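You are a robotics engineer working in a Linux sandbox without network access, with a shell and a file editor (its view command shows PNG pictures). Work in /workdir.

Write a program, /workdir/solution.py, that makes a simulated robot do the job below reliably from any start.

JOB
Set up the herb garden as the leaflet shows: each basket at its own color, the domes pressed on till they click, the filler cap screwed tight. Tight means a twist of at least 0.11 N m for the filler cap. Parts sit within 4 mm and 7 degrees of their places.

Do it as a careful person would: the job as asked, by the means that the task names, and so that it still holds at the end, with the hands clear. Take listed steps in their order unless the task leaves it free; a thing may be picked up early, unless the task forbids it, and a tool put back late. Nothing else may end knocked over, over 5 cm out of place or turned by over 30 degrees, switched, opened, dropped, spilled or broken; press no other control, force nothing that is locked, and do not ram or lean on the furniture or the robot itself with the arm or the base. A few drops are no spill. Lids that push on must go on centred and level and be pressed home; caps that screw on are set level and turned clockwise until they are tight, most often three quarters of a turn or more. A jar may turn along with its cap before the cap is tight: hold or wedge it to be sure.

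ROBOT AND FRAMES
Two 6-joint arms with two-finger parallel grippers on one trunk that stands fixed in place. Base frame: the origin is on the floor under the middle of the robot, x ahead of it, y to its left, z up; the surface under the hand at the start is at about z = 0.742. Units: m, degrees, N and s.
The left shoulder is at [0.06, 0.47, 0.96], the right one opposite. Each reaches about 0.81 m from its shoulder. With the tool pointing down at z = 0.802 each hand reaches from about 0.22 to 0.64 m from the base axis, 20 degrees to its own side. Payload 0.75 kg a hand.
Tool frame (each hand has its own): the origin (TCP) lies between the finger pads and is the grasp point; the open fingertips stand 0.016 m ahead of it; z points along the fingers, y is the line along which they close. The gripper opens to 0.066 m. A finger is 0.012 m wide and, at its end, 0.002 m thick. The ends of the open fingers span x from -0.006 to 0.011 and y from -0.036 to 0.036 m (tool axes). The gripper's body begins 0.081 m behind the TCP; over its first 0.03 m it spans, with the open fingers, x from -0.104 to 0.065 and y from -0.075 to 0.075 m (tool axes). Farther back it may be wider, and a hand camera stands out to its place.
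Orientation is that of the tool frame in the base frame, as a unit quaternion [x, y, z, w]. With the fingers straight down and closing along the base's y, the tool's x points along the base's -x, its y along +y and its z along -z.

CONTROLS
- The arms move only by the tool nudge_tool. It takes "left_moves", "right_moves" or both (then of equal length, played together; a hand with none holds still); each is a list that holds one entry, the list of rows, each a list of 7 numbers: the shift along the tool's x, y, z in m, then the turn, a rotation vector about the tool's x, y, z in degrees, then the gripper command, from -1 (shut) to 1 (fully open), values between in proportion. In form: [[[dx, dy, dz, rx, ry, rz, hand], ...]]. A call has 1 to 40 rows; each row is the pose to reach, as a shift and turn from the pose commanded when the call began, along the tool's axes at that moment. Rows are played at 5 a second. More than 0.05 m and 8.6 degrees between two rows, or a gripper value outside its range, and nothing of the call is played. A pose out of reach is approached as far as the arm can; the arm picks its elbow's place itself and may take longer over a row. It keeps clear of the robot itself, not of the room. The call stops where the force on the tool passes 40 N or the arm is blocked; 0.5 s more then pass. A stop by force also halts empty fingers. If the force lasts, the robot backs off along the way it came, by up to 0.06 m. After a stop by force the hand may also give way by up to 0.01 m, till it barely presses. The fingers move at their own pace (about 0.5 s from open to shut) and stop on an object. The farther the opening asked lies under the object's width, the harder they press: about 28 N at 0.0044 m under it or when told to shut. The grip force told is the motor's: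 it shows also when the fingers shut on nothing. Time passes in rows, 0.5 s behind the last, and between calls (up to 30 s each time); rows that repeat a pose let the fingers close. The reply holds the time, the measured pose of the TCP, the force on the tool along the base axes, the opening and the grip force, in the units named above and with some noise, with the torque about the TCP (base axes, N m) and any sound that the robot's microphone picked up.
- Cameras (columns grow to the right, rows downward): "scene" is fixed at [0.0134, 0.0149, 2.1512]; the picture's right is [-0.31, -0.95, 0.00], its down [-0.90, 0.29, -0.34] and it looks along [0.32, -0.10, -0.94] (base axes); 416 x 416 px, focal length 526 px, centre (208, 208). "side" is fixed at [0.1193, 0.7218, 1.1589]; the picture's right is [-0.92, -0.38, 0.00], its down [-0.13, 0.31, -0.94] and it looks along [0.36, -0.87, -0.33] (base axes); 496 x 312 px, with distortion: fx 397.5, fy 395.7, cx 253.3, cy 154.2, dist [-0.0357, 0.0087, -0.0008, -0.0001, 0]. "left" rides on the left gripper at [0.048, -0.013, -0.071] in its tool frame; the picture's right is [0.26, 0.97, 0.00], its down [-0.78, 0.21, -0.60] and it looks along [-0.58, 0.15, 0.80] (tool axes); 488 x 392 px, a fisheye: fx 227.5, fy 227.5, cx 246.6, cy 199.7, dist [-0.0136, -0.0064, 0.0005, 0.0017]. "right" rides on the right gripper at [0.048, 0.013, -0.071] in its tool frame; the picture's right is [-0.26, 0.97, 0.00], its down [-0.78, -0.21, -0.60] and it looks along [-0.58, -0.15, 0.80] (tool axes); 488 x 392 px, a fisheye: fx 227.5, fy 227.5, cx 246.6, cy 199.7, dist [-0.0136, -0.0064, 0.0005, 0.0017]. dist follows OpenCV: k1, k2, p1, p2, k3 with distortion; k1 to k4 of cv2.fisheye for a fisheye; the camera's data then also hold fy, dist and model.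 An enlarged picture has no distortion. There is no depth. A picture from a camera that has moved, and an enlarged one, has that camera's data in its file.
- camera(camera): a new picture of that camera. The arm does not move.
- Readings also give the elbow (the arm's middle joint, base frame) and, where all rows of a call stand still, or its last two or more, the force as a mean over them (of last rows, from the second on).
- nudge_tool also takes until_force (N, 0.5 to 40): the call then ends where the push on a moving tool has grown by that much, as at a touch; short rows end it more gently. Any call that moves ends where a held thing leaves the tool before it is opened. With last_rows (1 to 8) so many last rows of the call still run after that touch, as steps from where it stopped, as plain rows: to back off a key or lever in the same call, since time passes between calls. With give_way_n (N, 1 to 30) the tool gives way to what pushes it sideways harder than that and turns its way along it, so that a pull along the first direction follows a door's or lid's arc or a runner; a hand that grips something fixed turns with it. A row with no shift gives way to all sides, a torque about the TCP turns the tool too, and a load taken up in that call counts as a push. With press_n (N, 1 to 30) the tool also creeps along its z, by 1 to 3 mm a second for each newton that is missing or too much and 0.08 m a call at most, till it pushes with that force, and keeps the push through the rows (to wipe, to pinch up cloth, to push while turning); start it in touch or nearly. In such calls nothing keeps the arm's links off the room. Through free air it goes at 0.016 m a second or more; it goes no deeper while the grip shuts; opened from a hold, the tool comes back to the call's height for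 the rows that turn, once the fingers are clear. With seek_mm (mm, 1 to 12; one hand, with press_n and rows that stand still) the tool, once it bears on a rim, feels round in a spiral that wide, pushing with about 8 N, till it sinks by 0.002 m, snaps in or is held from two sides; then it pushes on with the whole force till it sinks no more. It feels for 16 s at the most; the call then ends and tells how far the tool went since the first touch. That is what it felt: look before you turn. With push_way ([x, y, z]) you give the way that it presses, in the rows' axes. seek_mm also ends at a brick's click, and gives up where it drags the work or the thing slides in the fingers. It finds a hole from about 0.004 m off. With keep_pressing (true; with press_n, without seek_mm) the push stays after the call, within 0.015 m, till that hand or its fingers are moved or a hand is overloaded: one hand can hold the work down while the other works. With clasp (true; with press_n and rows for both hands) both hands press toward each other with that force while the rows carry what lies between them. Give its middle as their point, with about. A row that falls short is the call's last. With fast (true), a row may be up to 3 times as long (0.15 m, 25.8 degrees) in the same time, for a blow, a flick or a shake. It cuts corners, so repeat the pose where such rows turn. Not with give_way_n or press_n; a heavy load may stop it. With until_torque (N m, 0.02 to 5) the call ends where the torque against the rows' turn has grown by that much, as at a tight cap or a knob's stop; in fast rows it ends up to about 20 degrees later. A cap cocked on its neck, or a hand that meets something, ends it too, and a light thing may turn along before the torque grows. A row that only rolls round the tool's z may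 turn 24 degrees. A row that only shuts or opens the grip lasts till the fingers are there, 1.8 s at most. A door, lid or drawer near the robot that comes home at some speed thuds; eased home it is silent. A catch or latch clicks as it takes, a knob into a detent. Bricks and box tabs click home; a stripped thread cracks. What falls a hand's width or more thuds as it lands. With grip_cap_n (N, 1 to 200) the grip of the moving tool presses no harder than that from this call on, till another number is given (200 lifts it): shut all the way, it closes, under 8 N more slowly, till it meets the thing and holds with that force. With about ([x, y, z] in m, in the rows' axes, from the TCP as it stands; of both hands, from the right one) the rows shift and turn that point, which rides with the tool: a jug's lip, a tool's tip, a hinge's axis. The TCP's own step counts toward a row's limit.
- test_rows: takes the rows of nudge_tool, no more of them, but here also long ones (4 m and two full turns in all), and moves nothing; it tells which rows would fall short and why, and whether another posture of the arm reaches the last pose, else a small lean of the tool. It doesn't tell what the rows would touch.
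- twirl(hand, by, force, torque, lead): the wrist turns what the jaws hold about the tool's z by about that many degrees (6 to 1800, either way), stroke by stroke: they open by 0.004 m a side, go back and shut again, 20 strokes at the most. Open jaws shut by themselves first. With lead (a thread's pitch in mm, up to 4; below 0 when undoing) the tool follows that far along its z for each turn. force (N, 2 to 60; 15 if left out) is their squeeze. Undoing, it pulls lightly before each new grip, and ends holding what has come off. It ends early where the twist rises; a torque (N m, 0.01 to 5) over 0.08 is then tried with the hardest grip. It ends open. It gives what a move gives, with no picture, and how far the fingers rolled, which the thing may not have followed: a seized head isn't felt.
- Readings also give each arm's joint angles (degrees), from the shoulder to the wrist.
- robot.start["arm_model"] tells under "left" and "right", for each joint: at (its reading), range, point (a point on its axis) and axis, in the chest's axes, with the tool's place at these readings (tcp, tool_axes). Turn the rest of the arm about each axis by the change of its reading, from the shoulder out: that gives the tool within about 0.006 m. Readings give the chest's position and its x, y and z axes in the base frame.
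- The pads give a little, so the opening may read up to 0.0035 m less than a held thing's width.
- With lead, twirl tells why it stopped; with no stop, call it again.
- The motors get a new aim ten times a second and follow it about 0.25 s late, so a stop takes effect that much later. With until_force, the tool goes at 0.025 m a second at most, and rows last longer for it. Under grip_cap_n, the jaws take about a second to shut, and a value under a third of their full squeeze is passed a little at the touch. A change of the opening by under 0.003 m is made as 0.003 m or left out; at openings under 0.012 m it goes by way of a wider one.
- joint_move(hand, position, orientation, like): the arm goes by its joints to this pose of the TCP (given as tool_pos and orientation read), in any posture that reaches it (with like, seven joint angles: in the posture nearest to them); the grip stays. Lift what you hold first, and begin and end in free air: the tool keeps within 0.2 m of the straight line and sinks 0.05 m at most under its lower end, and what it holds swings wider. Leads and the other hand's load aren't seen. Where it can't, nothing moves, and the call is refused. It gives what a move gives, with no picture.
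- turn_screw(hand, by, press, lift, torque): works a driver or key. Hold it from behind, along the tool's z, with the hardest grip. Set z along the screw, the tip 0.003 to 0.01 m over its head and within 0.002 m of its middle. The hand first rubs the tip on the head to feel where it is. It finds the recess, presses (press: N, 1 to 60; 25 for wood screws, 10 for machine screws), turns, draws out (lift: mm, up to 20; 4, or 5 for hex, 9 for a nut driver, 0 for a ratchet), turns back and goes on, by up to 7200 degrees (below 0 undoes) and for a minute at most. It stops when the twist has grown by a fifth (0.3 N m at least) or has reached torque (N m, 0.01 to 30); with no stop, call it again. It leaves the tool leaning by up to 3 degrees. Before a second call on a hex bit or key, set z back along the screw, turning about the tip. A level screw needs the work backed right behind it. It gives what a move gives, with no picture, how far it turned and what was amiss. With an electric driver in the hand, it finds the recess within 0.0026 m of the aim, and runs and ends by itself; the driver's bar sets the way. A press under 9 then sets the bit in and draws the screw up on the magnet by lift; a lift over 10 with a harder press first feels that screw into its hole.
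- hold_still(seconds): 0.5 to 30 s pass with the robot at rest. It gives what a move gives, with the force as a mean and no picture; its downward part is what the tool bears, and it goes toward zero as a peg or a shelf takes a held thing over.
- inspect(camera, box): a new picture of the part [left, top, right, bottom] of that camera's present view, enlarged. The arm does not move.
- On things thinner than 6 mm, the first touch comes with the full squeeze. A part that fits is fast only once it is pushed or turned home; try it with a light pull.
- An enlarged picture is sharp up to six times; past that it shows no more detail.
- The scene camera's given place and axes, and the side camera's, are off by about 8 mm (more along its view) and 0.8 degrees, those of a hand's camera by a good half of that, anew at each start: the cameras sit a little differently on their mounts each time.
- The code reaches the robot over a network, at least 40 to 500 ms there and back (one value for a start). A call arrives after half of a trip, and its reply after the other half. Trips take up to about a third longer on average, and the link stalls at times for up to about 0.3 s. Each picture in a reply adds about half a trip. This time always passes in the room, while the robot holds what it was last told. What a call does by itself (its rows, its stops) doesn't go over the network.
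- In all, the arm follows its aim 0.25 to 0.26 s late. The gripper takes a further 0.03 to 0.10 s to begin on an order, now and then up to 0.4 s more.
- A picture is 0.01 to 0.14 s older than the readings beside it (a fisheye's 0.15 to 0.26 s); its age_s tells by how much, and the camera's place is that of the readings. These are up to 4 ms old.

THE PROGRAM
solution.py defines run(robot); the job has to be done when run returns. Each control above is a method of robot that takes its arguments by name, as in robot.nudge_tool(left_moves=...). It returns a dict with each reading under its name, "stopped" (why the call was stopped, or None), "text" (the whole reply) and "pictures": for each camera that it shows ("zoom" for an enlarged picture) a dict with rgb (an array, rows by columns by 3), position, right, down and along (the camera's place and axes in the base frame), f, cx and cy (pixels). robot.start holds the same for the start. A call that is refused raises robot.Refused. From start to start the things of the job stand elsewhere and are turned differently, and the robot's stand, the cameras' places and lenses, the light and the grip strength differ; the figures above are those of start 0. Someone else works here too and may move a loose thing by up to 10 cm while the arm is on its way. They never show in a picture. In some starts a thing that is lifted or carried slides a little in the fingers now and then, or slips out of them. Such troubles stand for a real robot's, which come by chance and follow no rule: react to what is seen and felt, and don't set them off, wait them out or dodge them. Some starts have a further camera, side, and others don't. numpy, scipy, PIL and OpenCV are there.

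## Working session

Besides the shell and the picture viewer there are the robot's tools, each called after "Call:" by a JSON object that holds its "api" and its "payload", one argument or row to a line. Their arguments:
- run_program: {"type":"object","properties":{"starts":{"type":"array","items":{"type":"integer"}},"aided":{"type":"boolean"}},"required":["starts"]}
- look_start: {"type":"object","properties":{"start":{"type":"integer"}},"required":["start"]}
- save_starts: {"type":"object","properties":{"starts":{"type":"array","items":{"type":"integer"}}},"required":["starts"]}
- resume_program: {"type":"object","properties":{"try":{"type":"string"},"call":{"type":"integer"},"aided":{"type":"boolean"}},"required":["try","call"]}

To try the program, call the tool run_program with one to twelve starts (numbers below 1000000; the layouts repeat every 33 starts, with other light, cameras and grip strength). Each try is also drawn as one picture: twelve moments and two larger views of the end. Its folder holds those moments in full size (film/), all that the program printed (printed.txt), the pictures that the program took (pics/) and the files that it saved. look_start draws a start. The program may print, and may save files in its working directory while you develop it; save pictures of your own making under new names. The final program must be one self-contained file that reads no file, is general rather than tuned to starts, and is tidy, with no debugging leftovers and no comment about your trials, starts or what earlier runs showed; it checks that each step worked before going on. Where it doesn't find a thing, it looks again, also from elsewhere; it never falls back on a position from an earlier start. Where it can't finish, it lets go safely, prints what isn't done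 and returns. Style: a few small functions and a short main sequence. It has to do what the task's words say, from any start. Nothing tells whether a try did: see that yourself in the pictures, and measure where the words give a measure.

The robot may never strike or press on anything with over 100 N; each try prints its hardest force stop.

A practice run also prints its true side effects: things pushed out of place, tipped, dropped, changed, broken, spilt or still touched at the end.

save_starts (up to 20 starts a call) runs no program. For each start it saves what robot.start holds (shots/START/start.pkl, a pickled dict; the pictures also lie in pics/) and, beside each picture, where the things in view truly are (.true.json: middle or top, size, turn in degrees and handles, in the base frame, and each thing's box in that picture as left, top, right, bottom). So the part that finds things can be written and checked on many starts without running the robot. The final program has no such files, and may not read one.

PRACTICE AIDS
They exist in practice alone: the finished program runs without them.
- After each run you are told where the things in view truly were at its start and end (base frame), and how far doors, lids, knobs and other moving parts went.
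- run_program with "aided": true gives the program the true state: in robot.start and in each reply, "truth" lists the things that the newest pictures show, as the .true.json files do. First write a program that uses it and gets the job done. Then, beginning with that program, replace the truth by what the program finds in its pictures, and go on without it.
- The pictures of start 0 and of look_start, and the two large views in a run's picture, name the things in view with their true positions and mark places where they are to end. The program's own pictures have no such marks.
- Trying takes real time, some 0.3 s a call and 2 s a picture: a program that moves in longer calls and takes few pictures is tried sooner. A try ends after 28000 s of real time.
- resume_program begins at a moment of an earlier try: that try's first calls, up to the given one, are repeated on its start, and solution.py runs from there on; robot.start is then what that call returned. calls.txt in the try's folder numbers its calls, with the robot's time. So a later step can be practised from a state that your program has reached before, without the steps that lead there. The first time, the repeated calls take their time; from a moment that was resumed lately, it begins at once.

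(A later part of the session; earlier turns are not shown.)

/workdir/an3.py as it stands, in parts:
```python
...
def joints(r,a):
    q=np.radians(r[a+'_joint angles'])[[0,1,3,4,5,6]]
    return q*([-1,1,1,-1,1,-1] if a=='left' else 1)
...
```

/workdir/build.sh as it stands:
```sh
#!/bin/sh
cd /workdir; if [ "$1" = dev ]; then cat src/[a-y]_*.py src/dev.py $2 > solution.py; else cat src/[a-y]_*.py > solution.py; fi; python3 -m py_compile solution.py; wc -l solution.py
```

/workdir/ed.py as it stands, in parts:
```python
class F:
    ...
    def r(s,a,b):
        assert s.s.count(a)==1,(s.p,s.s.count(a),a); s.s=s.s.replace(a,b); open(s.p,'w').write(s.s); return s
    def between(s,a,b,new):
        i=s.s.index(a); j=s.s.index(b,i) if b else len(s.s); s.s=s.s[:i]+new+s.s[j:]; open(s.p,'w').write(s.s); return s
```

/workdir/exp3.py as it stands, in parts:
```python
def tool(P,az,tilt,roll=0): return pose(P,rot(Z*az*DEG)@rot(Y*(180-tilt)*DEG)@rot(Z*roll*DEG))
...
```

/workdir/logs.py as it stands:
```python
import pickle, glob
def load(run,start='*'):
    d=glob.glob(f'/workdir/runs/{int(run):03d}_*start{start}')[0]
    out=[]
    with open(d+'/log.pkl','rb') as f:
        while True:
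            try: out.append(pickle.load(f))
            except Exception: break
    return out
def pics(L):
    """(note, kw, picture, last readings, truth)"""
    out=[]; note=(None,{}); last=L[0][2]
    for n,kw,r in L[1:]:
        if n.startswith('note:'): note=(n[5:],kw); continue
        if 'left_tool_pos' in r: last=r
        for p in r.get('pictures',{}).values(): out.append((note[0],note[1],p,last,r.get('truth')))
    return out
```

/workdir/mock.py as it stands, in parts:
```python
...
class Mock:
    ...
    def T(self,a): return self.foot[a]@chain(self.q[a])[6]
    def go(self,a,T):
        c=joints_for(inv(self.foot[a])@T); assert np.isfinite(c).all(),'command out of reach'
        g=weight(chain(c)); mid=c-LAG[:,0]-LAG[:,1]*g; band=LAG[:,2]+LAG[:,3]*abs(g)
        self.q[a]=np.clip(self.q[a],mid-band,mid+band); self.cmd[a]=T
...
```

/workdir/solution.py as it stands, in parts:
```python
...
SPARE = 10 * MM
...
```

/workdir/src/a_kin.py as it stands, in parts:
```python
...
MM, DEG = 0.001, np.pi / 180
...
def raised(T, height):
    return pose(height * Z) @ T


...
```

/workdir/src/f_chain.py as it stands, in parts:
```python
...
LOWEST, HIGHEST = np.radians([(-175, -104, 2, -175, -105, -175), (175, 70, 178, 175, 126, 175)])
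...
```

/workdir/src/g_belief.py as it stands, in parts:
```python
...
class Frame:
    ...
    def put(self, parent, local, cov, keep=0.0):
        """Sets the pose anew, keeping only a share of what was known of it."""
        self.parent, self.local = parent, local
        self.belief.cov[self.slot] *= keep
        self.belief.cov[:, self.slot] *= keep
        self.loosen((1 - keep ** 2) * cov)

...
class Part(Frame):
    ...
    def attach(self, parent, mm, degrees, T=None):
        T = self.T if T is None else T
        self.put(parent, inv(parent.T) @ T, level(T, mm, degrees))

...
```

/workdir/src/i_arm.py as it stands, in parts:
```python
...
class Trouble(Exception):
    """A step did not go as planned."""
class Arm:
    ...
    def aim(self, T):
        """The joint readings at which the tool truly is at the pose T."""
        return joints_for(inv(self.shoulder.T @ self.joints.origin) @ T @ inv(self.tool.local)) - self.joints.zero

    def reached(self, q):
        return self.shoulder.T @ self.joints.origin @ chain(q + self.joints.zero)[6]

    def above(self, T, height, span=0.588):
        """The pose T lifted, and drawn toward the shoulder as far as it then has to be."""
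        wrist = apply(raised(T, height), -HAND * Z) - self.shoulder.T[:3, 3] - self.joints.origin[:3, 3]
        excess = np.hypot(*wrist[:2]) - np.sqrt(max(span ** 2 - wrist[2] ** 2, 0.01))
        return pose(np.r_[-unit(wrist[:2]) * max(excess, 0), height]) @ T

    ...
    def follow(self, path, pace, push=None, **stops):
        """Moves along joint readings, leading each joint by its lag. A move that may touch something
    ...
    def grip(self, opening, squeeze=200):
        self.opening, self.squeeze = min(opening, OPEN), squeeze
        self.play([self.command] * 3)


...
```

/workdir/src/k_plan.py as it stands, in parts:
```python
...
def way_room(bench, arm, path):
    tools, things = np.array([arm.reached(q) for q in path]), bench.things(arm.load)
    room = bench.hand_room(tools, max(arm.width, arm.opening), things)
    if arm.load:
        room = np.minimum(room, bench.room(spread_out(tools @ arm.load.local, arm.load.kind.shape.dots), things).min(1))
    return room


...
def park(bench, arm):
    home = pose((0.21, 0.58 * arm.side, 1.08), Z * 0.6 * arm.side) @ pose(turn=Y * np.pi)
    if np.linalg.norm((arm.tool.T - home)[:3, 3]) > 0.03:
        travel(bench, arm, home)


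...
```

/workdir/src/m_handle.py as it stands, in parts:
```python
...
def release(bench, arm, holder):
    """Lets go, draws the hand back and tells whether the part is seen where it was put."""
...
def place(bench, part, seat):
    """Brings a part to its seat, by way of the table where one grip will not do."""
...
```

```bash
cd /workdir && cat src/m_handle.py src/n_finish.py src/y_main.py src/dev.py x1.py mock.py mock_patch.py ed.py
```

```text
# ---------------------------------------------------------------- taking and placing

class Seat:
    """Where a part belongs: a place on a holder. The part is let go so far above it, in mm."""

    def __init__(self, holder, place, above=0):
        self.holder, self.local, self.above = holder, pose(np.array(place) * MM), above * MM

    @property
    def T(self):
        return self.holder.T @ self.local

    def misfit(self, part):
        """How far the part's feet are beside and above their places, and the part's tilt."""
        T = inv(self.T) @ part.T
        gaps = apply(T, part.kind.feet) - part.kind.feet
        return np.hypot(*gaps.T[:2]).max(), gaps[:, 2].max(), np.arccos(min(T[2, 2], 1))

    def holds(self, part):
        beside, above, tilt = self.misfit(part)
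        return part.parent is self.holder and beside < 3.5 * MM and above < 2.5 * MM + min(self.above, 2 * MM) and tilt < 6 * DEG


def look(bench, arm, *parts):
    """Takes a picture with the hand's camera; returns those of the parts that it finds there."""
    view = arm.shoot()
    return [part for part in parts if bench.observe(view, part)]


def garden(bench):
    """The tank and all that is built on it."""
    parts = [bench.tank]
    for holder in parts:
        parts += [part for part in bench.parts if part.parent is holder]
    return parts


def reach_for(bench, arm, part, hold, width):
    """Brings the open fingers to both sides of a part."""
    call_up(bench, arm)
    arm.opening = min(width + 3 * SPARE, OPEN)
    travel(bench, arm, arm.above(part.T @ hold, 0.05))
    if not look(bench, arm, part):
        raise Trouble('it is not where it was')
    arm.opening = min(width + SPARE, OPEN)
    arm.line(raised(part.T @ hold, 0.025))
    for _ in range(3):
        arm.line(part.T @ hold, push=0)
        if not look(bench, arm, part):
            break
        if (np.abs(apply(inv(arm.tool.T) @ part.T @ hold, TIP) - TIP) < 1.8 * MM).all():
            return
    if np.linalg.norm(apply(inv(arm.tool.T) @ part.T @ hold, TIP) - TIP) > 3.5 * MM or not look(bench, arm, part):
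        raise Trouble('it is not between the fingers')


def take(bench, arm, part, grip, hold):
    part.slide(1.5, 1)
    reach_for(bench, arm, part, hold, grip.width)
    arm.grip(0, part.kind.squeeze)
    if abs(arm.width - grip.width) > 7 * MM:
        raise Trouble('the fingers did not close on it')
    arm.load = part
    part.attach(arm.tool, 1.5, 3)
    arm.rise(0.04)
    watch(bench, arm)


def watch(bench, arm):
    """Looks at the garden and at the part in the hand, which may have slid; returns what is seen."""
    arm.load.loosen(arm.load.jolt() / 50)
    bench.tank.slide(0.3, 0.1)
    seen = look(bench, arm, arm.load, *garden(bench))
    if arm.width < 6 * MM:
        raise Trouble('it slipped out of the hand')
    return seen


def lower(bench, arm, seat, height, push=None):
    arm.line(raised(seat.T, height) @ inv(arm.load.local), push)
    watch(bench, arm)
    return seat.misfit(arm.load)


def bring(bench, arm, grip, seat):
    """Carries the part over its seat, turned the way that suits the arm best."""
    part = arm.load
    costs = options(bench, part, seat.T, part.kind.depth + 0.01, [grip])[1][bench.arms.index(arm), 0]
    nominal = inv(part.kind.alike[costs.argmin()] @ grip.T)
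    part.attach(arm.tool, 1, 1.5, arm.tool.T @ max(part.local @ part.kind.alike, key=lambda T: (T * nominal).sum()))
    travel(bench, arm, arm.above(seat.T @ inv(part.local), part.kind.depth + 0.025))
    seen = watch(bench, arm)
    if part not in seen:
        raise Trouble('it does not show in the hand')
    if len(seen) < 2:
        raise Trouble('its place does not show')


def insert(bench, arm, seat):
    """Lines the part up just over its seat, tries whether it goes in, and lowers it home."""
    depth, play = arm.load.kind.depth, arm.load.kind.play
    for _ in range(8):
        for _ in range(3):
            if lower(bench, arm, seat, depth + 4 * MM)[0] < play:
                break
        if lower(bench, arm, seat, max(depth - 6 * MM, -MM), 0)[1] < max(depth - 3 * MM, 1.5 * MM):
            break
    else:
        raise Trouble('it does not go in')
    for push in range(6):
        above = seat.misfit(arm.load)[1]
        if above < seat.above + 2 * MM:
            return
        lower(bench, arm, seat, max(above - 25 * play, seat.above), push)


def release(bench, arm, holder):
    """Lets go, draws the hand back and tells whether the part is seen where it was put."""
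    part, arm.load = arm.load, None
    part.attach(holder, (1.5, 1.5, 3), 3)
    arm.grip(arm.width + SPARE)
    arm.rise(0.04)
    return part in look(bench, arm, *dict.fromkeys(garden(bench) + [part]))


def set_down(bench, arm, T):
    part = arm.load
    costs = hold_costs(bench, T @ part.kind.alike @ inv(part.local), 0.03)[bench.arms.index(arm)]
    T = T @ part.kind.alike[costs.argmin()]
    travel(bench, arm, arm.above(T @ inv(part.local), 0.025))
    watch(bench, arm)
    arm.line(raised(T, -MM) @ inv(part.local), push=0)
    release(bench, arm, bench.table)


def recover(bench, part, seat):
    """Frees the hands and finds the part again."""
    for arm in bench.arms:
        if arm.tool.T[2, 3] < 1.03:
            arm.load = None
            arm.grip(arm.width + SPARE)
            arm.rise(0.05)
    search_table(bench, [part])


def place(bench, part, seat):
    """Brings a part to its seat, by way of the table where one grip will not do."""
    for _ in range(5):
        try:
            if not part.parent or seat.holds(part):
                break
            arm, grip, hold, stopover = plan(bench, part, seat.T)
            take(bench, arm, part, grip, hold)
            if stopover is not None:
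                set_down(bench, arm, stopover)
                continue
            bring(bench, arm, grip, seat)
            insert(bench, arm, seat)
            if not release(bench, arm, seat.holder):
                raise Trouble('it does not show in its place')
        except Trouble as trouble:
            print(f'{part.name}: {trouble}')
            recover(bench, part, seat)
    return seat.holds(part)


# ---------------------------------------------------------------- screwing and pressing

PITCH, TIGHT = 3 * MM, 0.17


def best_stroke(bench, cap):
    """The arm and the holds on the cap, in clockwise order, of the longest easy stroke."""
    tools, costs = options(bench, cap, cap.T, 0.02)
    best = (0, None, None)
    for a, g, first in np.ndindex(costs.shape):
        order = (first - np.arange(16)) % len(ROUND)
        smooth = np.abs(np.diff(bench.arms[a].aim(tools[g, order]), axis=0)).max(1) < 35 * DEG
        count = np.cumprod((costs[a, g, order] < costs.min() + 5) & np.r_[True, smooth]).sum()
        if count > 1:
            merit = (count - 1) / (3 + costs[a, g, order[:count]].mean())
            best = max(best, (merit, bench.arms[a], inv(cap.T) @ tools[g, order[:count]]), key=lambda entry: entry[0])
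    if not best[0]:
        raise Trouble('no arm can turn it')
    return best[1:]


def turn_cap(arm, cap, holds):
    """One stroke; tells whether the cap's twist has ended it."""
    arm.grip(0, cap.kind.squeeze)
    try:
        arm.follow(arm.aim(np.array([raised(cap.T @ hold, -k * PITCH / len(ROUND)) for k, hold in enumerate(holds)]))[1:],
                   0.7, push=0, until_torque=TIGHT)
        return False
    except Trouble as trouble:
        return 'torque' in str(trouble)
    finally:
        arm.grip(arm.width + SPARE)


def screw(bench, cap):
    """Turns the cap, stroke by stroke, till it is down on the deck and has twice withstood the twist."""
    arm, holds = best_stroke(bench, cap)
    reach_for(bench, arm, cap, holds[0], cap.kind.grips[0].width)
    stops = 0
    for _ in range(5 * len(ROUND) // (len(holds) - 1) + 3):
        stops = stops + 1 if turn_cap(arm, cap, holds) else 0
        back = np.argmax([(cap.T @ hold * arm.tool.T).sum() for hold in holds])
        arm.follow(arm.aim(cap.T @ holds[back::-1]), 1, push=0)
        bench.tank.slide(1.5, 0.7)
        cap.loosen(spread((0.3, 0.3, 1), 0.5))
        if cap not in look(bench, arm, *garden(bench)):
            raise Trouble('it does not show on the neck')
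        if stops >= 2 and cap.local[2, 3] < (DECK_TOP + 3) * MM:
            arm.rise(0.04)
            return True
        arm.line(cap.T @ holds[0], push=0)
    arm.rise(0.04)
    return False


def press(bench, dome):
    """Presses on the dome's top with the shut fingers, harder and harder till it clicks."""
    tools, costs = options(bench, dome, dome.T, 0.02, [Grip((0, 0, 33), 0, 0, tilt, 0) for tilt in range(-30, 51, 10)])
    a, g, k = cheapest(costs)
    arm, hold = bench.arms[a], inv(dome.T) @ tools[g, k]
    tips = apply(hold, gripper_dots(0))
    hold[:3, 3] += 32 * MM * Z - tips[tips[:, 2] < tips[:, 2].min() + 0.5 * MM].mean(0)
    call_up(bench, arm)
    travel(bench, arm, arm.above(dome.T @ hold, 0.02))
    if dome not in look(bench, arm, *garden(bench)):
        raise Trouble('it does not show on the basket')
    arm.opening, clicks = 3 * MM, arm.clicks
    arm.line(raised(dome.T @ hold, 5 * MM))
    for push in (2, 8, 14, 20, 26, 32):
        arm.line(dome.T @ hold if push == 2 else arm.tool.T, push)
        if arm.clicks > clicks:
            break
    arm.rise(0.02)
    arm.opening = OPEN
    arm.rise(0.02)
    dome.loosen(spread((0.5, 0.5, 2), 2))
    look(bench, arm, *garden(bench))
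    return arm.clicks > clicks


# ---------------------------------------------------------------- the job

def left_to_right(parts):
    return sorted(parts, key=lambda part: -part.T[1, 3])


def steps(bench):
    """Each part with its seat and the way that it is fastened, in the leaflet's order."""
    yield bench.pump, Seat(bench.tank, (*CRADLE, FLOOR)), None
    yield bench.deck, Seat(bench.tank, (0, 0, RIM - LIP)), None
    yield bench.cap, Seat(bench.deck, (*NECK, NECK_TOP - 3)), screw
    for colour, hole in zip(HERBS, HOLES):
        yield bench.baskets[colour], Seat(bench.deck, (*hole, DECK_TOP - FLANGE)), None
    baskets = left_to_right(bench.baskets.values())
    for sponge, basket in zip(left_to_right(bench.sponges), baskets):
        yield sponge, Seat(basket, (0, 0, 3), above=5), None
    for dome, basket in zip(left_to_right(bench.domes), baskets):
        yield dome, Seat(basket, (0, 0, 39), above=2), press
    yield bench.post, Seat(bench.tank, (*SOCKET, SOCKET_FLOOR + 80)), None
    yield bench.lamp, Seat(bench.post, (0, -LAMP_SOCKET[1], 80 - LAMP.depth / MM)), None


def run(robot):
    bench = Bench(robot)
    look_around(bench)
    for part, seat, fasten in steps(bench):
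        if place(bench, part, seat) and fasten:
            fasten(bench, part)
    call_up(bench, None)


import pickle as _pickle, time as _time
np.set_printoptions(precision=2, suppress=True, linewidth=220)
_LOG = open('dev.txt', 'w', buffering=1); _NOW = {'t': 0, 'n': 0, 'p': 0}
def log(*a): print('%4d %4.0f p%d' % (_NOW['n'], _NOW['t'], _NOW['p']), *a, file=_LOG)
class Recorder:
    """dev only: logs every call and reply"""
    def __init__(self, robot):
        self._r = robot; self.start = robot.start; self.Refused = robot.Refused
        self._f = open('log.pkl', 'wb')
        _pickle.dump(('start', {}, robot.start), self._f)
    def __getattr__(self, name):
        def call(**kw):
            r = getattr(self._r, name)(**kw)
            _NOW['n'] += 1; _NOW['t'] = r.get('t', _NOW['t']); _NOW['p'] += bool(r.get('pictures')); _NOW['r'] = r
            if r.get('truth'): _NOW['truth'] = r['truth']
            _pickle.dump((name, kw, r), self._f); self._f.flush()
            if not r.get('pictures'):
                for l in r['text'].split('\n'):
                    if l and not l.startswith(('t:', 'left_', 'right_', 'chest', 'left joints', 'right joints')): log('   TEXT', l)
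            return r
        return call
_U6 = np.array([MM] * 3 + [DEG] * 3); _FITS = open('fits.pkl', 'wb')
def _wrap(owner, name, after):
    f = owner[name] if isinstance(owner, dict) else getattr(owner, name)
    def g(*a, **k):
        r = f(*a, **k); after(r, *a, **k); return r
    owner.__setitem__(name, g) if isinstance(owner, dict) else setattr(owner, name, g)
_accept = Bench.accept
def _acc(bench, r, *a):
    name = getattr(r.frame, 'name', '-')
    if r.count:
        log('   fit', r.view.camera.name, name, '%.2f' % r.share, r.count, 'sur %.1f' % r.surprise, (twist(inv(r.frame.T) @ r.view.T @ r.T) / _U6).round(1))
        _pickle.dump((r.view.number, name, r.share, r.pixels, r.found), _FITS); _FITS.flush()
    return _accept(bench, r, *a)
Bench.accept = _acc
_wrap(View, '__init__', lambda r, v, *a: setattr(v, 'number', _NOW['p']))
_wrap(Arm, 'line', lambda r, arm, T, *a, **k: log('   line', arm.name, 'miss', (arm.tool.T - T)[:3, 3] / MM, rotvec(arm.tool.T @ inv(T)) / DEG, 'F', _NOW['r'][arm.name + '_wrist_force'], 'w %.1f' % (arm.width / MM), a, k))
_wrap(globals(), 'travel', lambda r, b, arm, T: log('   travel', arm.name, T[:3, 3], 'miss', (arm.tool.T - T)[:3, 3] / MM, 'q', (arm.joints.read / DEG).round()))
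_wrap(globals(), 'plan', lambda r, b, part, goal: log('PLAN', part.name, part.T[:2, 3], r[0].name, 'tilt %.0f' % (np.arctan2(-(part.T @ r[2])[2, 0], -(part.T @ r[2])[2, 2]) / DEG), 'width', r[1].width, 'stop', None if r[3] is None else r[3][:2, 3]))
_wrap(globals(), 'lower', lambda r, b, arm, seat, h, *a: log(' LOWER %.0f' % (h / MM), 'beside %.1f above %.1f tilt %.1f' % (r[0] / MM, r[1] / MM, r[2] / DEG), (twist(inv(seat.T) @ arm.load.T) / _U6).round(1)))
_wrap(globals(), 'place', lambda r, b, part, seat: log('PLACED', part.name, r, (twist(inv(seat.T) @ part.T) / _U6).round(1)))
_wrap(Arm, 'grip', lambda r, arm, *a: log('   grip', a, 'w %.1f' % (arm.width / MM), _NOW['r'][arm.name + '_grasp_force']))
def _state(r, b, *a):
    for arm in b.arms: log('ARM', arm.name, arm.joints.zero / DEG, np.sqrt(np.diag(b.belief.cov)[arm.joints.slot]) / DEG, twist(inv(arm.foot) @ arm.shoulder.T) / _U6)
    log('table', twist(b.table.T) / _U6, 'missing', [p.name for p in b.parts if not p.parent])
    _pickle.dump([(p.name, p.T if p.parent else None) for p in b.parts], open('found.pkl', 'wb'))
_wrap(globals(), 'look_around', _state)
import copy as _copy
_STATES = open('states.pkl', 'wb')
def _save(b):
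    F = b.belief.frames; plain = lambda o: {k: _copy.deepcopy(v) for k, v in vars(o).items() if isinstance(v, (np.ndarray, float, int))}
    _pickle.dump((_NOW['n'], dict(frames=[(F.index(f.parent) if f.parent else None, plain(f)) for f in F], cov=b.belief.cov,
                 arms=[plain(a) for a in b.arms], top=np.packbits(b.top))), _STATES); _STATES.flush()
def _load(robot, folder, call):
    start = robot.start; robot.start = _pickle.load(open(folder + '/log.pkl', 'rb'))[2]
    b = Bench(robot); F = b.belief.frames; f = open(folder + '/states.pkl', 'rb'); n = -1
    while n != call: n, s = _pickle.load(f)
    for fr, (p, d) in zip(F, s['frames']): vars(fr).update(d); fr.parent = None if p is None else F[p]
    for a, d in zip(b.arms, s['arms']): vars(a).update({k: v for k, v in d.items() if k == 'command' or np.shape(v) == np.shape(getattr(a, k, None))})
    b.belief.cov = s['cov']; b.top = np.unpackbits(s['top']).reshape(b.top.shape)
    return b
_place0 = place
def place(bench, *a):
    _save(bench); return _place0(bench, *a)
_run = run
def run(robot):
    t = _time.process_time()
    try: _run(Recorder(robot))
    finally: log('END cpu %.0f' % (_time.process_time() - t))
def _run(robot):
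    start = robot.start
    b = _load(robot, '/workdir/runs/010_start0', 130); arm = b.arms[1]; cap = b.cap
    arm.opening = 0.045; T = arm.tool.T
    for pace in (5, 0.12, 0.03):
        P = []
        for i in range(9):
            arm.line(raised(T, 0.01), pace=1); arm.line(T, pace=pace); P.append((arm.tool.T - T)[:3, 3] / MM)
        log('STYLE', pace, *np.array(P).T.round(1), np.std(P, 0))
    P = []
    for i in range(9):
        arm.play([arm.command] * 4); P.append((arm.tool.T - T)[:3, 3] / MM)
    log('STYLE still', *np.array(P).T.round(1), np.std(P, 0))
    hold = max((A @ Grip((0, 0, 8), 33, 0, 0, 0).T for A in ROUND), key=lambda T: ((cap.T @ T) * arm.tool.T)[:3, :3].sum())
    at = lambda a: cap.T @ pose(turn=Z * a * DEG) @ hold
    for i in range(6):
        arm.line(raised(at(80), 0.01), pace=1); arm.line(at(80)); arm.grip(0, 12)
        for a in ([-80] if i < 3 else range(60, -81, -20)):
            arm.line(raised(at(a), -(80 - a) / 120 * MM), pace=1); r = _NOW['r']
            log('torque', a, r['right_torque'], (arm.command - arm.joints.read) / DEG)
        arm.grip(0.045)
        b.tank.slide(2, 2); cap.loosen(spread(1.5, 1)); look(b, arm, b.deck, b.tank, cap); log('CAP', twist(cap.local) / _U6, twist(b.deck.T) / _U6)
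"""kinematic mock: ideal arms, faked perception"""
import os; os.environ["OPENBLAS_NUM_THREADS"]="1"; os.environ["OMP_NUM_THREADS"]="1"
import glob, sys, pickle, lay, time, traceback
for _f in sorted(glob.glob('/workdir/src/[a-y]_*.py')): exec(compile(open(_f).read(),_f,'exec'))
np.set_printoptions(precision=2,suppress=True,linewidth=220)
def truth_poses(things):
    out={}
    for t in things:
        n=t['name']; key={'herb garden tank':'tank','garden pump':'pump','herb garden deck':'deck','peat sponge':'sponge','lamp post':'post','grow lamp':'lamp','filler cap':'filler cap'}.get(n,n.replace(' pod',''))
        T=pose((*t['centre'][:2],t['foot_top_z'][0]),Z*t['yaw']*DEG)
        if key=='tank': T=T@pose((0,-.0125,0))
        if key=='post': T=T@POST.rest
        out.setdefault(key,[]).append(T)
    return out
class Mock:
    class Refused(Exception): pass
    def __init__(self,i):
        self.start=pickle.load(open(f'/workdir/shots/{i}/start.pkl','rb')); s=self.start; self.t=0; self.n=0; self.p=0
        self.cmd={a:pose(s[a+'_tool_pos'],Rotation.from_quat(s[a+'_orientation']).as_matrix()) for a in ('left','right')}
        self.mount={a:inv(self.cmd[a])@View(s['pictures'][a],None).given for a in self.cmd}
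        self.foot={a:pose((.06,y,.96)) for a,y in (('left',.47),('right',-.47))}
        self.q={a:joints_for(inv(self.foot[a])@self.cmd[a]) for a in self.cmd}; self.w={a:.066 for a in self.cmd}; self.stop_w={a:0 for a in self.cmd}
    def T(self,a): return self.foot[a]@chain(self.q[a])[6]
    def go(self,a,T):
        c=joints_for(inv(self.foot[a])@T); assert np.isfinite(c).all(),'command out of reach'
        g=weight(chain(c)); mid=c-LAG[:,0]-LAG[:,1]*g; band=LAG[:,2]+LAG[:,3]*abs(g)
        self.q[a]=np.clip(self.q[a],mid-band,mid+band); self.cmd[a]=T
    def reply(self):
        r={'stopped':None,'text':'','t':self.t}; self.n+=1
        for a in self.cmd:
            T=self.T(a); r.update({a+'_tool_pos':T[:3,3].round(4).tolist(),a+'_orientation':Rotation.from_matrix(T[:3,:3]).as_quat().round(3).tolist(),a+'_grip_width':max(self.w[a],self.stop_w[a]),a+'_wrist_force':[0,0,0],a+'_torque':[0,0,0]})
        return r
    def nudge_tool(self,**k):
        for a in self.cmd:
            if a+'_moves' in k:
                S=self.cmd[a]; last=pose(); assert len(k[a+'_moves'][0])<=40
                for row in k[a+'_moves'][0]:
                    D=pose(row[:3],np.radians(row[3:6])); d=twist(inv(last)@D); last=D
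                    if np.linalg.norm(d[:3])>.05 or np.linalg.norm(d[3:])>8.6*DEG or abs(row[6])>1: raise self.Refused(str(d))
                    self.go(a,S@D); self.w[a]=.033*(row[6]+1); self.t+=.2
        self.t+=.8; return self.reply()
    def joint_move(self,hand,position,orientation): self.go(hand,pose(position,Rotation.from_quat(orientation).as_matrix())); return self.reply()
    def camera(self,camera):
        p=dict(self.start['pictures'][camera]); self.p+=1; self.t+=.4
        if camera in self.cmd:
            C=self.T(camera)@self.mount[camera]; p.update(position=C[:3,3],right=C[:3,0],down=C[:3,1],along=C[:3,2])
        return {'pictures':{camera:p},'text':''}
    def inspect(self,camera,box): return {'pictures':{'zoom':self.camera(camera)['pictures'][camera]},'text':''}
if __name__=='__main__':
    exec(open('/workdir/mock_patch.py').read())
    for i in map(int,sys.argv[1:]):
        R=Mock(i); TR=truth_poses(lay.things(i)); t0=time.time(); LAYOUT=i
        try: run(R)
        except Exception: traceback.print_exc(limit=-3)
        print('layout',i,'t %.0f calls %d pics %d cpu %.0f'%(R.t,R.n,R.p,time.time()-t0))
Bench.orient=lambda s,v: True
Bench.observe=lambda s,v,p: True
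def _survey(b,parts):
    rng=np.random.default_rng(LAYOUT); b.table.local=pose(TR['tank'][0][2,3]*Z); b.top[50:350,60:720]=1
    t=TR['tank'][0]; TR['leaflet']=[pose(t[:3,3]+(.19,0,0),-Z*np.pi/2)]
    for p in parts:
        if p.name=='dome':
            while True:
                T=pose((rng.uniform(.25,.62),rng.uniform(0,.45),t[2,3]))
                if has_room(b,p,T) and all(has_room(b,p,T@pose(d)) for d in .02*np.array([X,-X,Y,-Y])): break
        elif TR.get(p.name): T=TR[p.name].pop()
        else: T=pose((.3,-.65,t[2,3]))
        p.attach(b.table,1,1,T)
Bench.survey=_survey
_plan=plan
def plan(b,p,g):
    t=time.time(); r=_plan(b,p,g); R.stop_w[r[0].name]=r[1].width; T=p.T@r[2]
    print('%s %s%.0f%s'%(p.name[:4],r[0].name[0].upper(),np.arctan2(-T[2,0],-T[2,2])/DEG,'' if r[3] is None else ' STOP%s'%r[3][:2,3]),end='|'); return r
def recover(b,p,s): p.attach(s.holder,1,1,s.T); [setattr(a,'load',None) for a in b.arms]
_bs=best_stroke
def best_stroke(b,c):
    r=_bs(b,c); T=c.T@r[1][0]; print('STROKE %s%.0f x%d'%(r[0].name[0].upper(),np.arctan2(-T[2,0],-T[2,2])/DEG,15*len(r[1])-15),end='|'); return r
_tc=turn_cap
def turn_cap(a,c,h): _tc(a,c,h); c.local[2,3]=max(c.local[2,3]-(len(h)-1)*MM/8,.0107); return c.local[2,3]<.0108
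class F:
    def __init__(s,name): s.p='/workdir/src/'+name+'.py'; s.s=open(s.p).read()
    def r(s,a,b):
        assert s.s.count(a)==1,(s.p,s.s.count(a),a); s.s=s.s.replace(a,b); open(s.p,'w').write(s.s); return s
    def between(s,a,b,new):
        i=s.s.index(a); j=s.s.index(b,i) if b else len(s.s); s.s=s.s[:i]+new+s.s[j:]; open(s.p,'w').write(s.s); return s
```

View /workdir/start0/pics/000_scene.png

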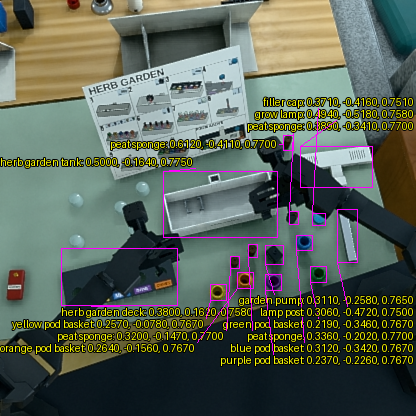

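```bash
cd /workdir && ls runs runs/010_start0 && time python3 mock.py 0 1 3 11; cat seg.sh show.py chk.py replay.py
```

```text
runs:
003_start2
004_start2
005_start2
006_start0
006_start2
006_start5
006_start8
007_start0
007_start5
008_start0
008_start5
009_start0
009_start1
009_start11
009_start3
010_start0
010_start1
011_start0
012_start0
013_start0

runs/010_start0:
calls.txt
dev.txt
film
film.png
fits.pkl
found.pkl
log.pkl
pics
printed.txt
solution.py
states.pkl
pump R-10|deck L0 STOP[0.27 0.1 ]|deck R20|fill R0|STROKE R0 x225|gree R-10|yell R0|blue R0|purp R0|oran R0|spon R10|spon R20|spon R20|spon R20|spon R20|spon R10|spon R10|spon R10|spon R10|spon R10|spon R0|spon R0|spon R0|spon R0|spon R0|spon R0|spon R0|spon R0|spon R0|spon R0|spon R0|spon R0|spon R0|spon R0|spon R0|dome L-30|dome: no free way
dome L0 STOP[0.32 0.  ]|dome R-0|dome L-10 STOP[0.29 0.03]|dome R-0|dome L0 STOP[0.32 0.  ]|dome R-0|dome L10 STOP[ 0.34 -0.02]|dome R-0|post R0 STOP[0.32 0.03]|post R20|lamp R-10|layout 0 t 1459 calls 592 pics 370 cpu 18
pump R10 STOP[0.27 0.05]|pump L10|deck L-20|fill R0|STROKE R-0 x225|gree R0 STOP[0.27 0.03]|gree L-0|yell L0|blue R20|purp R10|oran R0|spon L0|spon L0|spon L0|spon L0|spon L0|spon L10|spon L10|spon L10|spon L10|spon L10|spon R40|spon L20|spon L20|spon L20|spon L20|spon R10|spon R10|spon R10|spon R10|spon R10|spon R0|spon R0|spon R-0|spon R0|spon R-0|dome L0|dome L0|dome L10|dome L20|dome L0 STOP[0.32 0.  ]|dome R-0|post R30|lamp R0 STOP[ 0.32 -0.12]|lamp L20|layout 1 t 1450 calls 586 pics 367 cpu 17
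pump R0|deck L-30|deck: no free way
fill R30|STROKE L-0 x225|gree R0|yell R10|blue R20|purp R-30|oran R0 STOP[0.32 0.  ]|oran L10|spon L10|spon L10|spon L10|spon L10|spon L10|spon R30|spon L20|spon L20|spon L20|spon L20|spon R20|spon R20|spon R20|spon R20|spon R20|spon R10|spon R10|spon R10|spon R10|spon R10|spon R0|spon R-0|spon R0|spon R-0|spon R0|dome L-10|dome L20|dome L30|dome L0 STOP[0.34 0.03]|dome R10|dome L0 STOP[0.32 0.  ]|dome R-0|post R-40|lamp R-20|layout 3 t 1445 calls 568 pics 354 cpu 15
pump R0 STOP[ 0.27 -0.02]|pump L0|deck L-20|fill R-40|STROKE L40 x75|gree R0 STOP[ 0.27 -0.02]|gree L-0|yell L0|blue R0 STOP[ 0.37 -0.02]|blue L10|purp L20|oran R-30|spon L0|spon L0|spon L0|spon L0|spon L0|spon R20 STOP[0.39 0.05]|spon L0|spon L0|spon L0|spon L0|spon R30 STOP[0.37 0.1 ]|spon L10|spon L10|spon L10|spon L10|spon L30|spon L20|spon L20|spon L20|spon L20|spon R-30|sponge: no free way
dome L0|dome L0|dome L10|dome L20|dome L30|post R0 STOP[ 0.29 -0.15]|post L30|lamp R-20 STOP[ 0.34 -0.07]|lamp L10|layout 11 t 1435 calls 565 pics 333 cpu 17
#!/bin/sh
# seg.sh run start from to [grep pattern]
awk -v a=$3 -v b=$4 '$1>=a && $1<=b' runs/$(printf %03d $1)_*start$2/dev.txt | grep -E "${5:-.}" | sed 's/  */ /g; s/ () {}//; s/\[ /[/g; s/ \]/]/g' | cut -d' ' -f2,4- | cut -c1-125
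"""show.py run start p1,p2.. [cols] [scale] [fits dir] : pictures with the fitted outlines (green found, red not)"""
import sys,pickle,glob,cv2,numpy as np,logs,mont
run,start,ps=sys.argv[1:4]; cols=int(sys.argv[4]) if len(sys.argv)>4 else 2; sc=float(sys.argv[5]) if len(sys.argv)>5 else 1.5
d=sys.argv[6] if len(sys.argv)>6 else glob.glob(f'runs/{int(run):03d}_*start{start}')[0]
P=[list(r['pictures'].values())[0] for n,k,r in logs.load(run,start)[1:] if r.get('pictures')]
F=[]
if d!='-':
  f=open(d+'/fits.pkl','rb')
  while True:
    try: F.append(pickle.load(f))
    except Exception: break
ims=[]
for p in ps.split(','):
    crop=p.endswith('c'); p=int(p.rstrip('c')); s=sc*(2 if crop else 1)
    im=cv2.resize(np.uint8(P[p-1]['rgb'])[:,:,::-1],None,fx=s,fy=s,interpolation=cv2.INTER_CUBIC)
    for n,name,share,px,found in F:
        if n==p:
            for q,ok in zip(px,found): cv2.circle(im,tuple(int(a) for a in ((q+0.5)*s-0.5)*16),13,(0,255,0) if ok>.5 else (0,0,255),-1,cv2.LINE_AA,4)
    if crop: h,w=im.shape[:2]; im=im[h//4:h*3//4,w//4:w*3//4].copy()
    cv2.putText(im,str(p),(3,16),0,.6,(0,255,255),2); ims.append(im)
mont.mont(ims,'v/a.png',cols)
"""found.pkl against the truth: chk.py run"""
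from mock import *
def compare(found,layout):
    TR=truth_poses(lay.things(layout)); o=[]
    for n,T in found:
        if T is None: o.append(n[:6]+':MISSING'); continue
        if n not in TR: continue
        U=min(TR[n],key=lambda U:np.linalg.norm((U-T)[:2,3])); d=(T-U)[:3,3]/MM
        K={'tank':TANK,'deck':DECK,'pump':PUMP,'post':POST,'lamp':LAMP}.get(n)
        a=min(np.linalg.norm(rotvec(inv(U)@T@A)) for A in K.alike)/DEG if K else 0
        o.append('%s %.0f,%.0f%s'%(n[:4],d[0],d[1],' %.0fd'%a if a>1.5 else '')+(' z%.0f'%d[2] if n=='tank' else ''))
    return '|'.join(o)+' domes %d'%sum(n=='dome' and T is not None for n,T in found)
if __name__=='__main__':
  for d in sorted(glob.glob('/workdir/runs/%03d_*'%int(sys.argv[1]))):
    s=int(d.split('start')[1])
    if os.path.exists(d+'/found.pkl'): print(s,compare(pickle.load(open(d+'/found.pkl','rb')),s%33))
"""replay.py run start : runs the present sources on a recorded log (replies in order, by method)"""
import sys,os
from chk import *
import logs
class Replay:
    Refused=Exception
    def __init__(self,L): self.start=L[0][2]; self.L=L; self.i=0
    def __getattr__(self,name):
        def call(**kw):
            for j in range(self.i+1,len(self.L)):
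                if self.L[j][0]==name: self.i=j; return self.L[j][2]
            raise EOFError
        return call
os.makedirs('/workdir/rp',exist_ok=True); os.chdir('/workdir/rp')
import mock; G=vars(mock); exec(compile(open('/workdir/src/dev.py').read(),'dev','exec'),G)
L=logs.load(sys.argv[1],sys.argv[2])
if len(sys.argv)>3: exec(sys.argv[3],G)
try: G['run'](Replay(L))
except EOFError: print('log ended')
os.chdir('/workdir')
if os.path.exists('rp/found.pkl'): print(compare(pickle.load(open('rp/found.pkl','rb')),int(sys.argv[2])%33)); os.remove('rp/found.pkl')
real	1m7.581s
user	1m6.139s
sys	0m0.284s
```

```bash
cd /workdir && cat >> mock_patch.py <<'E'
_travel=travel
def travel(b,arm,goal):
    try: _travel(b,arm,goal)
    except Trouble as t:
        if os.environ.get('DBG'):
            print('\nNOWAY',arm.name,arm.tool.T[:3,3],arm.joints.read/DEG,goal[:3,3],arm.aim(goal)/DEG,'load',arm.load and arm.load.name, 'room',way_room(b,arm,[arm.joints.read,arm.aim(goal)])/MM)
            for h in (0,.03,.06,.1,.15,.2,.3): print(h,arm.aim(arm.above(goal,h))/DEG,arm.aim(arm.above(arm.tool.T,h))/DEG)
        raise
E
DBG=1 python3 mock.py 0 3 11 | grep -A7 NOWAY | cut -c1-220
```

```text
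NOWAY left [0.21 0.58 1.08] [ 36.33 -32.69 116.14  -0.07  96.69   1.88] [0.46 0.42 0.82] [-5.62 41.85 78.95 -2.81 89.08 -4.83] load None room [218.1   31.73]
0 [-5.62 41.85 78.95 -2.81 89.08 -4.83] [ 36.33 -32.69 116.14  -0.07  96.69   1.88]
0.03 [-5.62 38.91 78.04 -2.81 92.93 -5.02] [ 36.33 -31.76 109.75  -0.07 102.16   1.87]
0.06 [-5.62 36.32 76.5  -2.83 97.05 -5.22] [ 36.33 -30.33 102.9   -0.07 107.58   1.87]
0.1 [ -5.62  33.48  73.44  -2.88 102.95  -5.52] [ 36.33 -27.63  92.9   -0.08 114.87   1.86]
0.15 [ -5.62  31.05  67.82  -3.01 110.99  -5.95] [ 36.33 -22.84  78.47  -0.09 124.51   1.84]
0.2 [ -5.62  30.15  59.75  -3.24 119.94  -6.49] [ 36.33 -15.74  60.22  -0.1  135.67   1.82]
0.3 [ -5.62  30.73  39.27  -4.35 139.8   -8.2 ] [36.33   nan   nan   nan   nan   nan]
--
NOWAY left [0.21 0.58 1.08] [ 36.25 -32.78 116.1    0.    96.68   1.92] [0.31 0.17 0.82] [-55.23  37.97  86.5   11.7   83.52  19.54] load None room [218.65  37.99]
0 [-55.23  37.97  86.5   11.7   83.52  19.54] [ 36.25 -32.78 116.1   -0.    96.68   1.92]
0.03 [-55.23  34.84  85.63  11.64  87.44  20.35] [ 36.25 -31.84 109.7   -0.   102.14   1.92]
0.06 [-55.23  32.06  84.17  11.63  91.59  21.21] [ 36.25 -30.39 102.84  -0.   107.55   1.92]
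0.1 [-55.23  28.94  81.27  11.73  97.48  22.43] [ 36.25 -27.68  92.83  -0.   114.85   1.92]
0.15 [-55.23  26.11  76.03  12.06 105.37  24.12] [ 36.25 -22.86  78.38  -0.   124.48   1.92]
0.2 [-55.23  24.67  68.72  12.74 113.93  26.12] [ 36.25 -15.74  60.08  -0.   135.66   1.92]
0.3 [-55.23  28.07  43.8   16.49 134.78  32.66] [36.25   nan   nan   nan   nan   nan]
--
NOWAY right [ 0.21 -0.58  1.08] [-36.3  -32.78 116.08   0.    96.7   -1.86] [ 0.34 -0.19  0.85] [44.86 37.43 79.72  1.93 92.79  3.44] load None room [218.75  57.14]
0 [44.86 37.43 79.72  1.93 92.79  3.44] [-36.3  -32.78 116.08  -0.    96.7   -1.86]
0.03 [44.86 34.86 78.11  1.94 96.98  3.58] [-36.3  -31.84 109.68  -0.   102.16  -1.86]
0.06 [ 44.86  32.67  75.85   1.97 101.42   3.73] [-36.3  -30.39 102.82  -0.   107.57  -1.86]
0.1 [ 44.86  30.44  71.77   2.02 107.73   3.96] [-36.3  -27.67  92.81  -0.   114.87  -1.86]
0.15 [ 44.86  28.9   64.69   2.15 116.33   4.3 ] [-36.3  -22.85  78.35  -0.   124.51  -1.86]
0.2 [ 44.86  29.18  54.66   2.39 126.07   4.75] [-36.3  -15.73  60.04  -0.   135.69  -1.86]
0.3 [ 44.86  26.5   39.27   3.29 144.13   6.01] [-36.3   nan   nan   nan   nan   nan]
```

```bash
cd /workdir && cat > t.py <<'E'
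from ed import F
F('f_chain').r('''def weight(frames):''','''def within_limits(q):
    return ((q > LOWEST) & (q < HIGHEST)).all(-1)


def weight(frames):''')
F('i_arm').r("if not ((path > LOWEST) & (path < HIGHEST)).all():","if not within_limits(path).all():")
F('k_plan').between("def travel(","def park(",'''def ascent(arm, T, top, span):
    """Joint readings along the way up from the pose T, as far as the arm can go."""
    rise = top - T[2, 3]
    path = arm.aim(np.array([arm.above(T, h) for h in np.linspace(0, rise, int(rise / 0.025) + 2)] + [arm.above(T, rise, span)]))
    if not within_limits(path[0]):
        raise Trouble('it is out of reach')
    return path[np.logical_and.accumulate(within_limits(path))]


def travel(bench, arm, goal):
    """Takes the tool through free air to a pose: up, across and down."""
    start, best = arm.tool.T, (np.inf, None)
    for height, span in product((0, 0.03, 0.06, 0.1, 0.15, 0.2), (0.588, 0.5, 0.42)):
        up, down = [ascent(arm, T, max(start[2, 3], goal[2, 3]) + height, span) for T in (start, goal)]
        across = np.linspace(up[-1], down[-1], int(np.abs(up[-1] - down[-1]).max() / (4 * DEG)) + 2)
        path = np.vstack([up, across, down[::-1]])
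        path = path[1:][np.abs(np.diff(path, axis=0)).max(1) > 1e-6]
        if len(path) == 0:
            return
        room, places = way_room(bench, arm, np.vstack([up[0], path])), np.array([arm.reached(q) for q in path])
        ends = [gap + 0.3 * np.linalg.norm((places - T)[:, :2, 3], axis=1) - MM
                for gap, T in ((min(room[0], 0), start), (room[-1], goal))]
        lack = (np.minimum(np.min(ends, 0), 0.022) - room[1:]).max()
        best = min(best, (lack, path), key=lambda pair: pair[0])
        if lack < 0:
            break
    if best[0] > 0.015:
        raise Trouble('there is no free way')
    arm.follow(best[1], 1)


''')
F('m_handle').r('''def release(bench, arm, holder):
    """Lets go, draws the hand back and tells whether the part is seen where it was put."""
    part, arm.load = arm.load, None
    part.attach(holder, (1.5, 1.5, 3), 3)
''','''def release(bench, arm, holder, fall=0):
    """Lets go, draws the hand back and tells whether the part is seen where it was put."""
    part, arm.load = arm.load, None
    part.attach(holder, (1.5, 1.5, 3), 3, raised(part.T, -fall))
''').r("release(bench, arm, seat.holder):","release(bench, arm, seat.holder, seat.above):")
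F('y_main').r('''        if place(bench, part, seat) and fasten:
            fasten(bench, part)
''','''        try:
            if place(bench, part, seat) and fasten:
                print(part.name, 'fastened', fasten(bench, part))
        except Trouble as trouble:
            print(f'{part.name}: {trouble}')
            for arm in bench.arms:
                if arm.tool.T[2, 3] < 1.03:
                    arm.load = None
                    arm.grip(arm.width + SPARE)
                    arm.rise(0.05)
''')
E
python3 t.py; python3 mock.py 0 3 | cut -c1-700 & python3 mock.py 11 8 | cut -c1-700; wait
```

```text
pump R0 STOP[ 0.27 -0.02]|pump L0|deck L-20|fill R-40|STROKE L40 x75|filler cap fastened True
gree R0 STOP[ 0.27 -0.02]|gree L-0|yell L0|blue R0 STOP[ 0.37 -0.02]|blue L10|purp L20|oran R-30|spon L0|spon R20 STOP[0.39 0.05]|spon L0|spon R30 STOP[0.37 0.1 ]|spon L10|spon L30|spon R-30|dome L0|dome fastened False
dome L0|dome fastened False
dome L10|dome fastened False
dome L20|dome fastened False
dome L30|dome fastened False
post R0 STOP[ 0.29 -0.15]|post L30|lamp R-20 STOP[ 0.34 -0.07]|lamp L10|layout 11 t 1155 calls 421 pics 227 cpu 15
pump: no grip reaches both the part and its place
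deck: no grip reaches both the part and its place
fill R0 STOP[ 0.37 -0.02]|fill L20|STROKE L20 x135|filler cap fastened True
gree R-10|yell R30|blue R40|purp L30|oran L-20|spon L30|spon L30|spon L-40|spon R30|spon R20|dome L-20|dome fastened False
dome L-30|dome fastened False
dome L-40|dome fastened False
dome R30|dome fastened False
dome L0 STOP[ 0.29 -0.02]|dome R-10|dome fastened False
post: no grip reaches both the part and its place
lamp R0 STOP[0.34 0.  ]|lamp L-40|layout 8 t 939 calls 328 pics 179 cpu 12
pump R-10|deck L0 STOP[0.27 0.1 ]|deck R20|fill R0|STROKE R0 x225|filler cap fastened True
gree R-10|yell R0|blue R0|purp R0|oran R0|spon R10|spon R10|spon R0|spon R0|spon R0|dome L-30|dome fastened False
dome L0 STOP[0.32 0.  ]|dome R-0|dome fastened False
dome L-10 STOP[0.29 0.03]|dome R-0|dome fastened False
dome L0 STOP[0.32 0.  ]|dome R-0|dome fastened False
dome L10 STOP[ 0.34 -0.02]|dome R-0|dome fastened False
post R0 STOP[0.29 0.05]|post R20|lamp R-10|layout 0 t 1041 calls 384 pics 218 cpu 14
pump R0|deck L-30|fill R30|STROKE L-0 x225|filler cap fastened True
gree R0|yell R10|blue R20|purp R-30|oran R0 STOP[0.32 0.  ]|oran L10|spon L10|spon R30|spon R20|spon R10|spon R0|dome L-10|dome fastened False
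dome L20|dome fastened False
dome L30|dome fastened False
dome L0 STOP[0.34 0.03]|dome R10|dome fastened False
dome L0 STOP[0.32 0.  ]|dome R-0|dome fastened False
post R-40|lamp R-20|layout 3 t 995 calls 358 pics 202 cpu 13
```

```bash
cd /workdir && ./build.sh dev
```

```text
1688 solution.py
```

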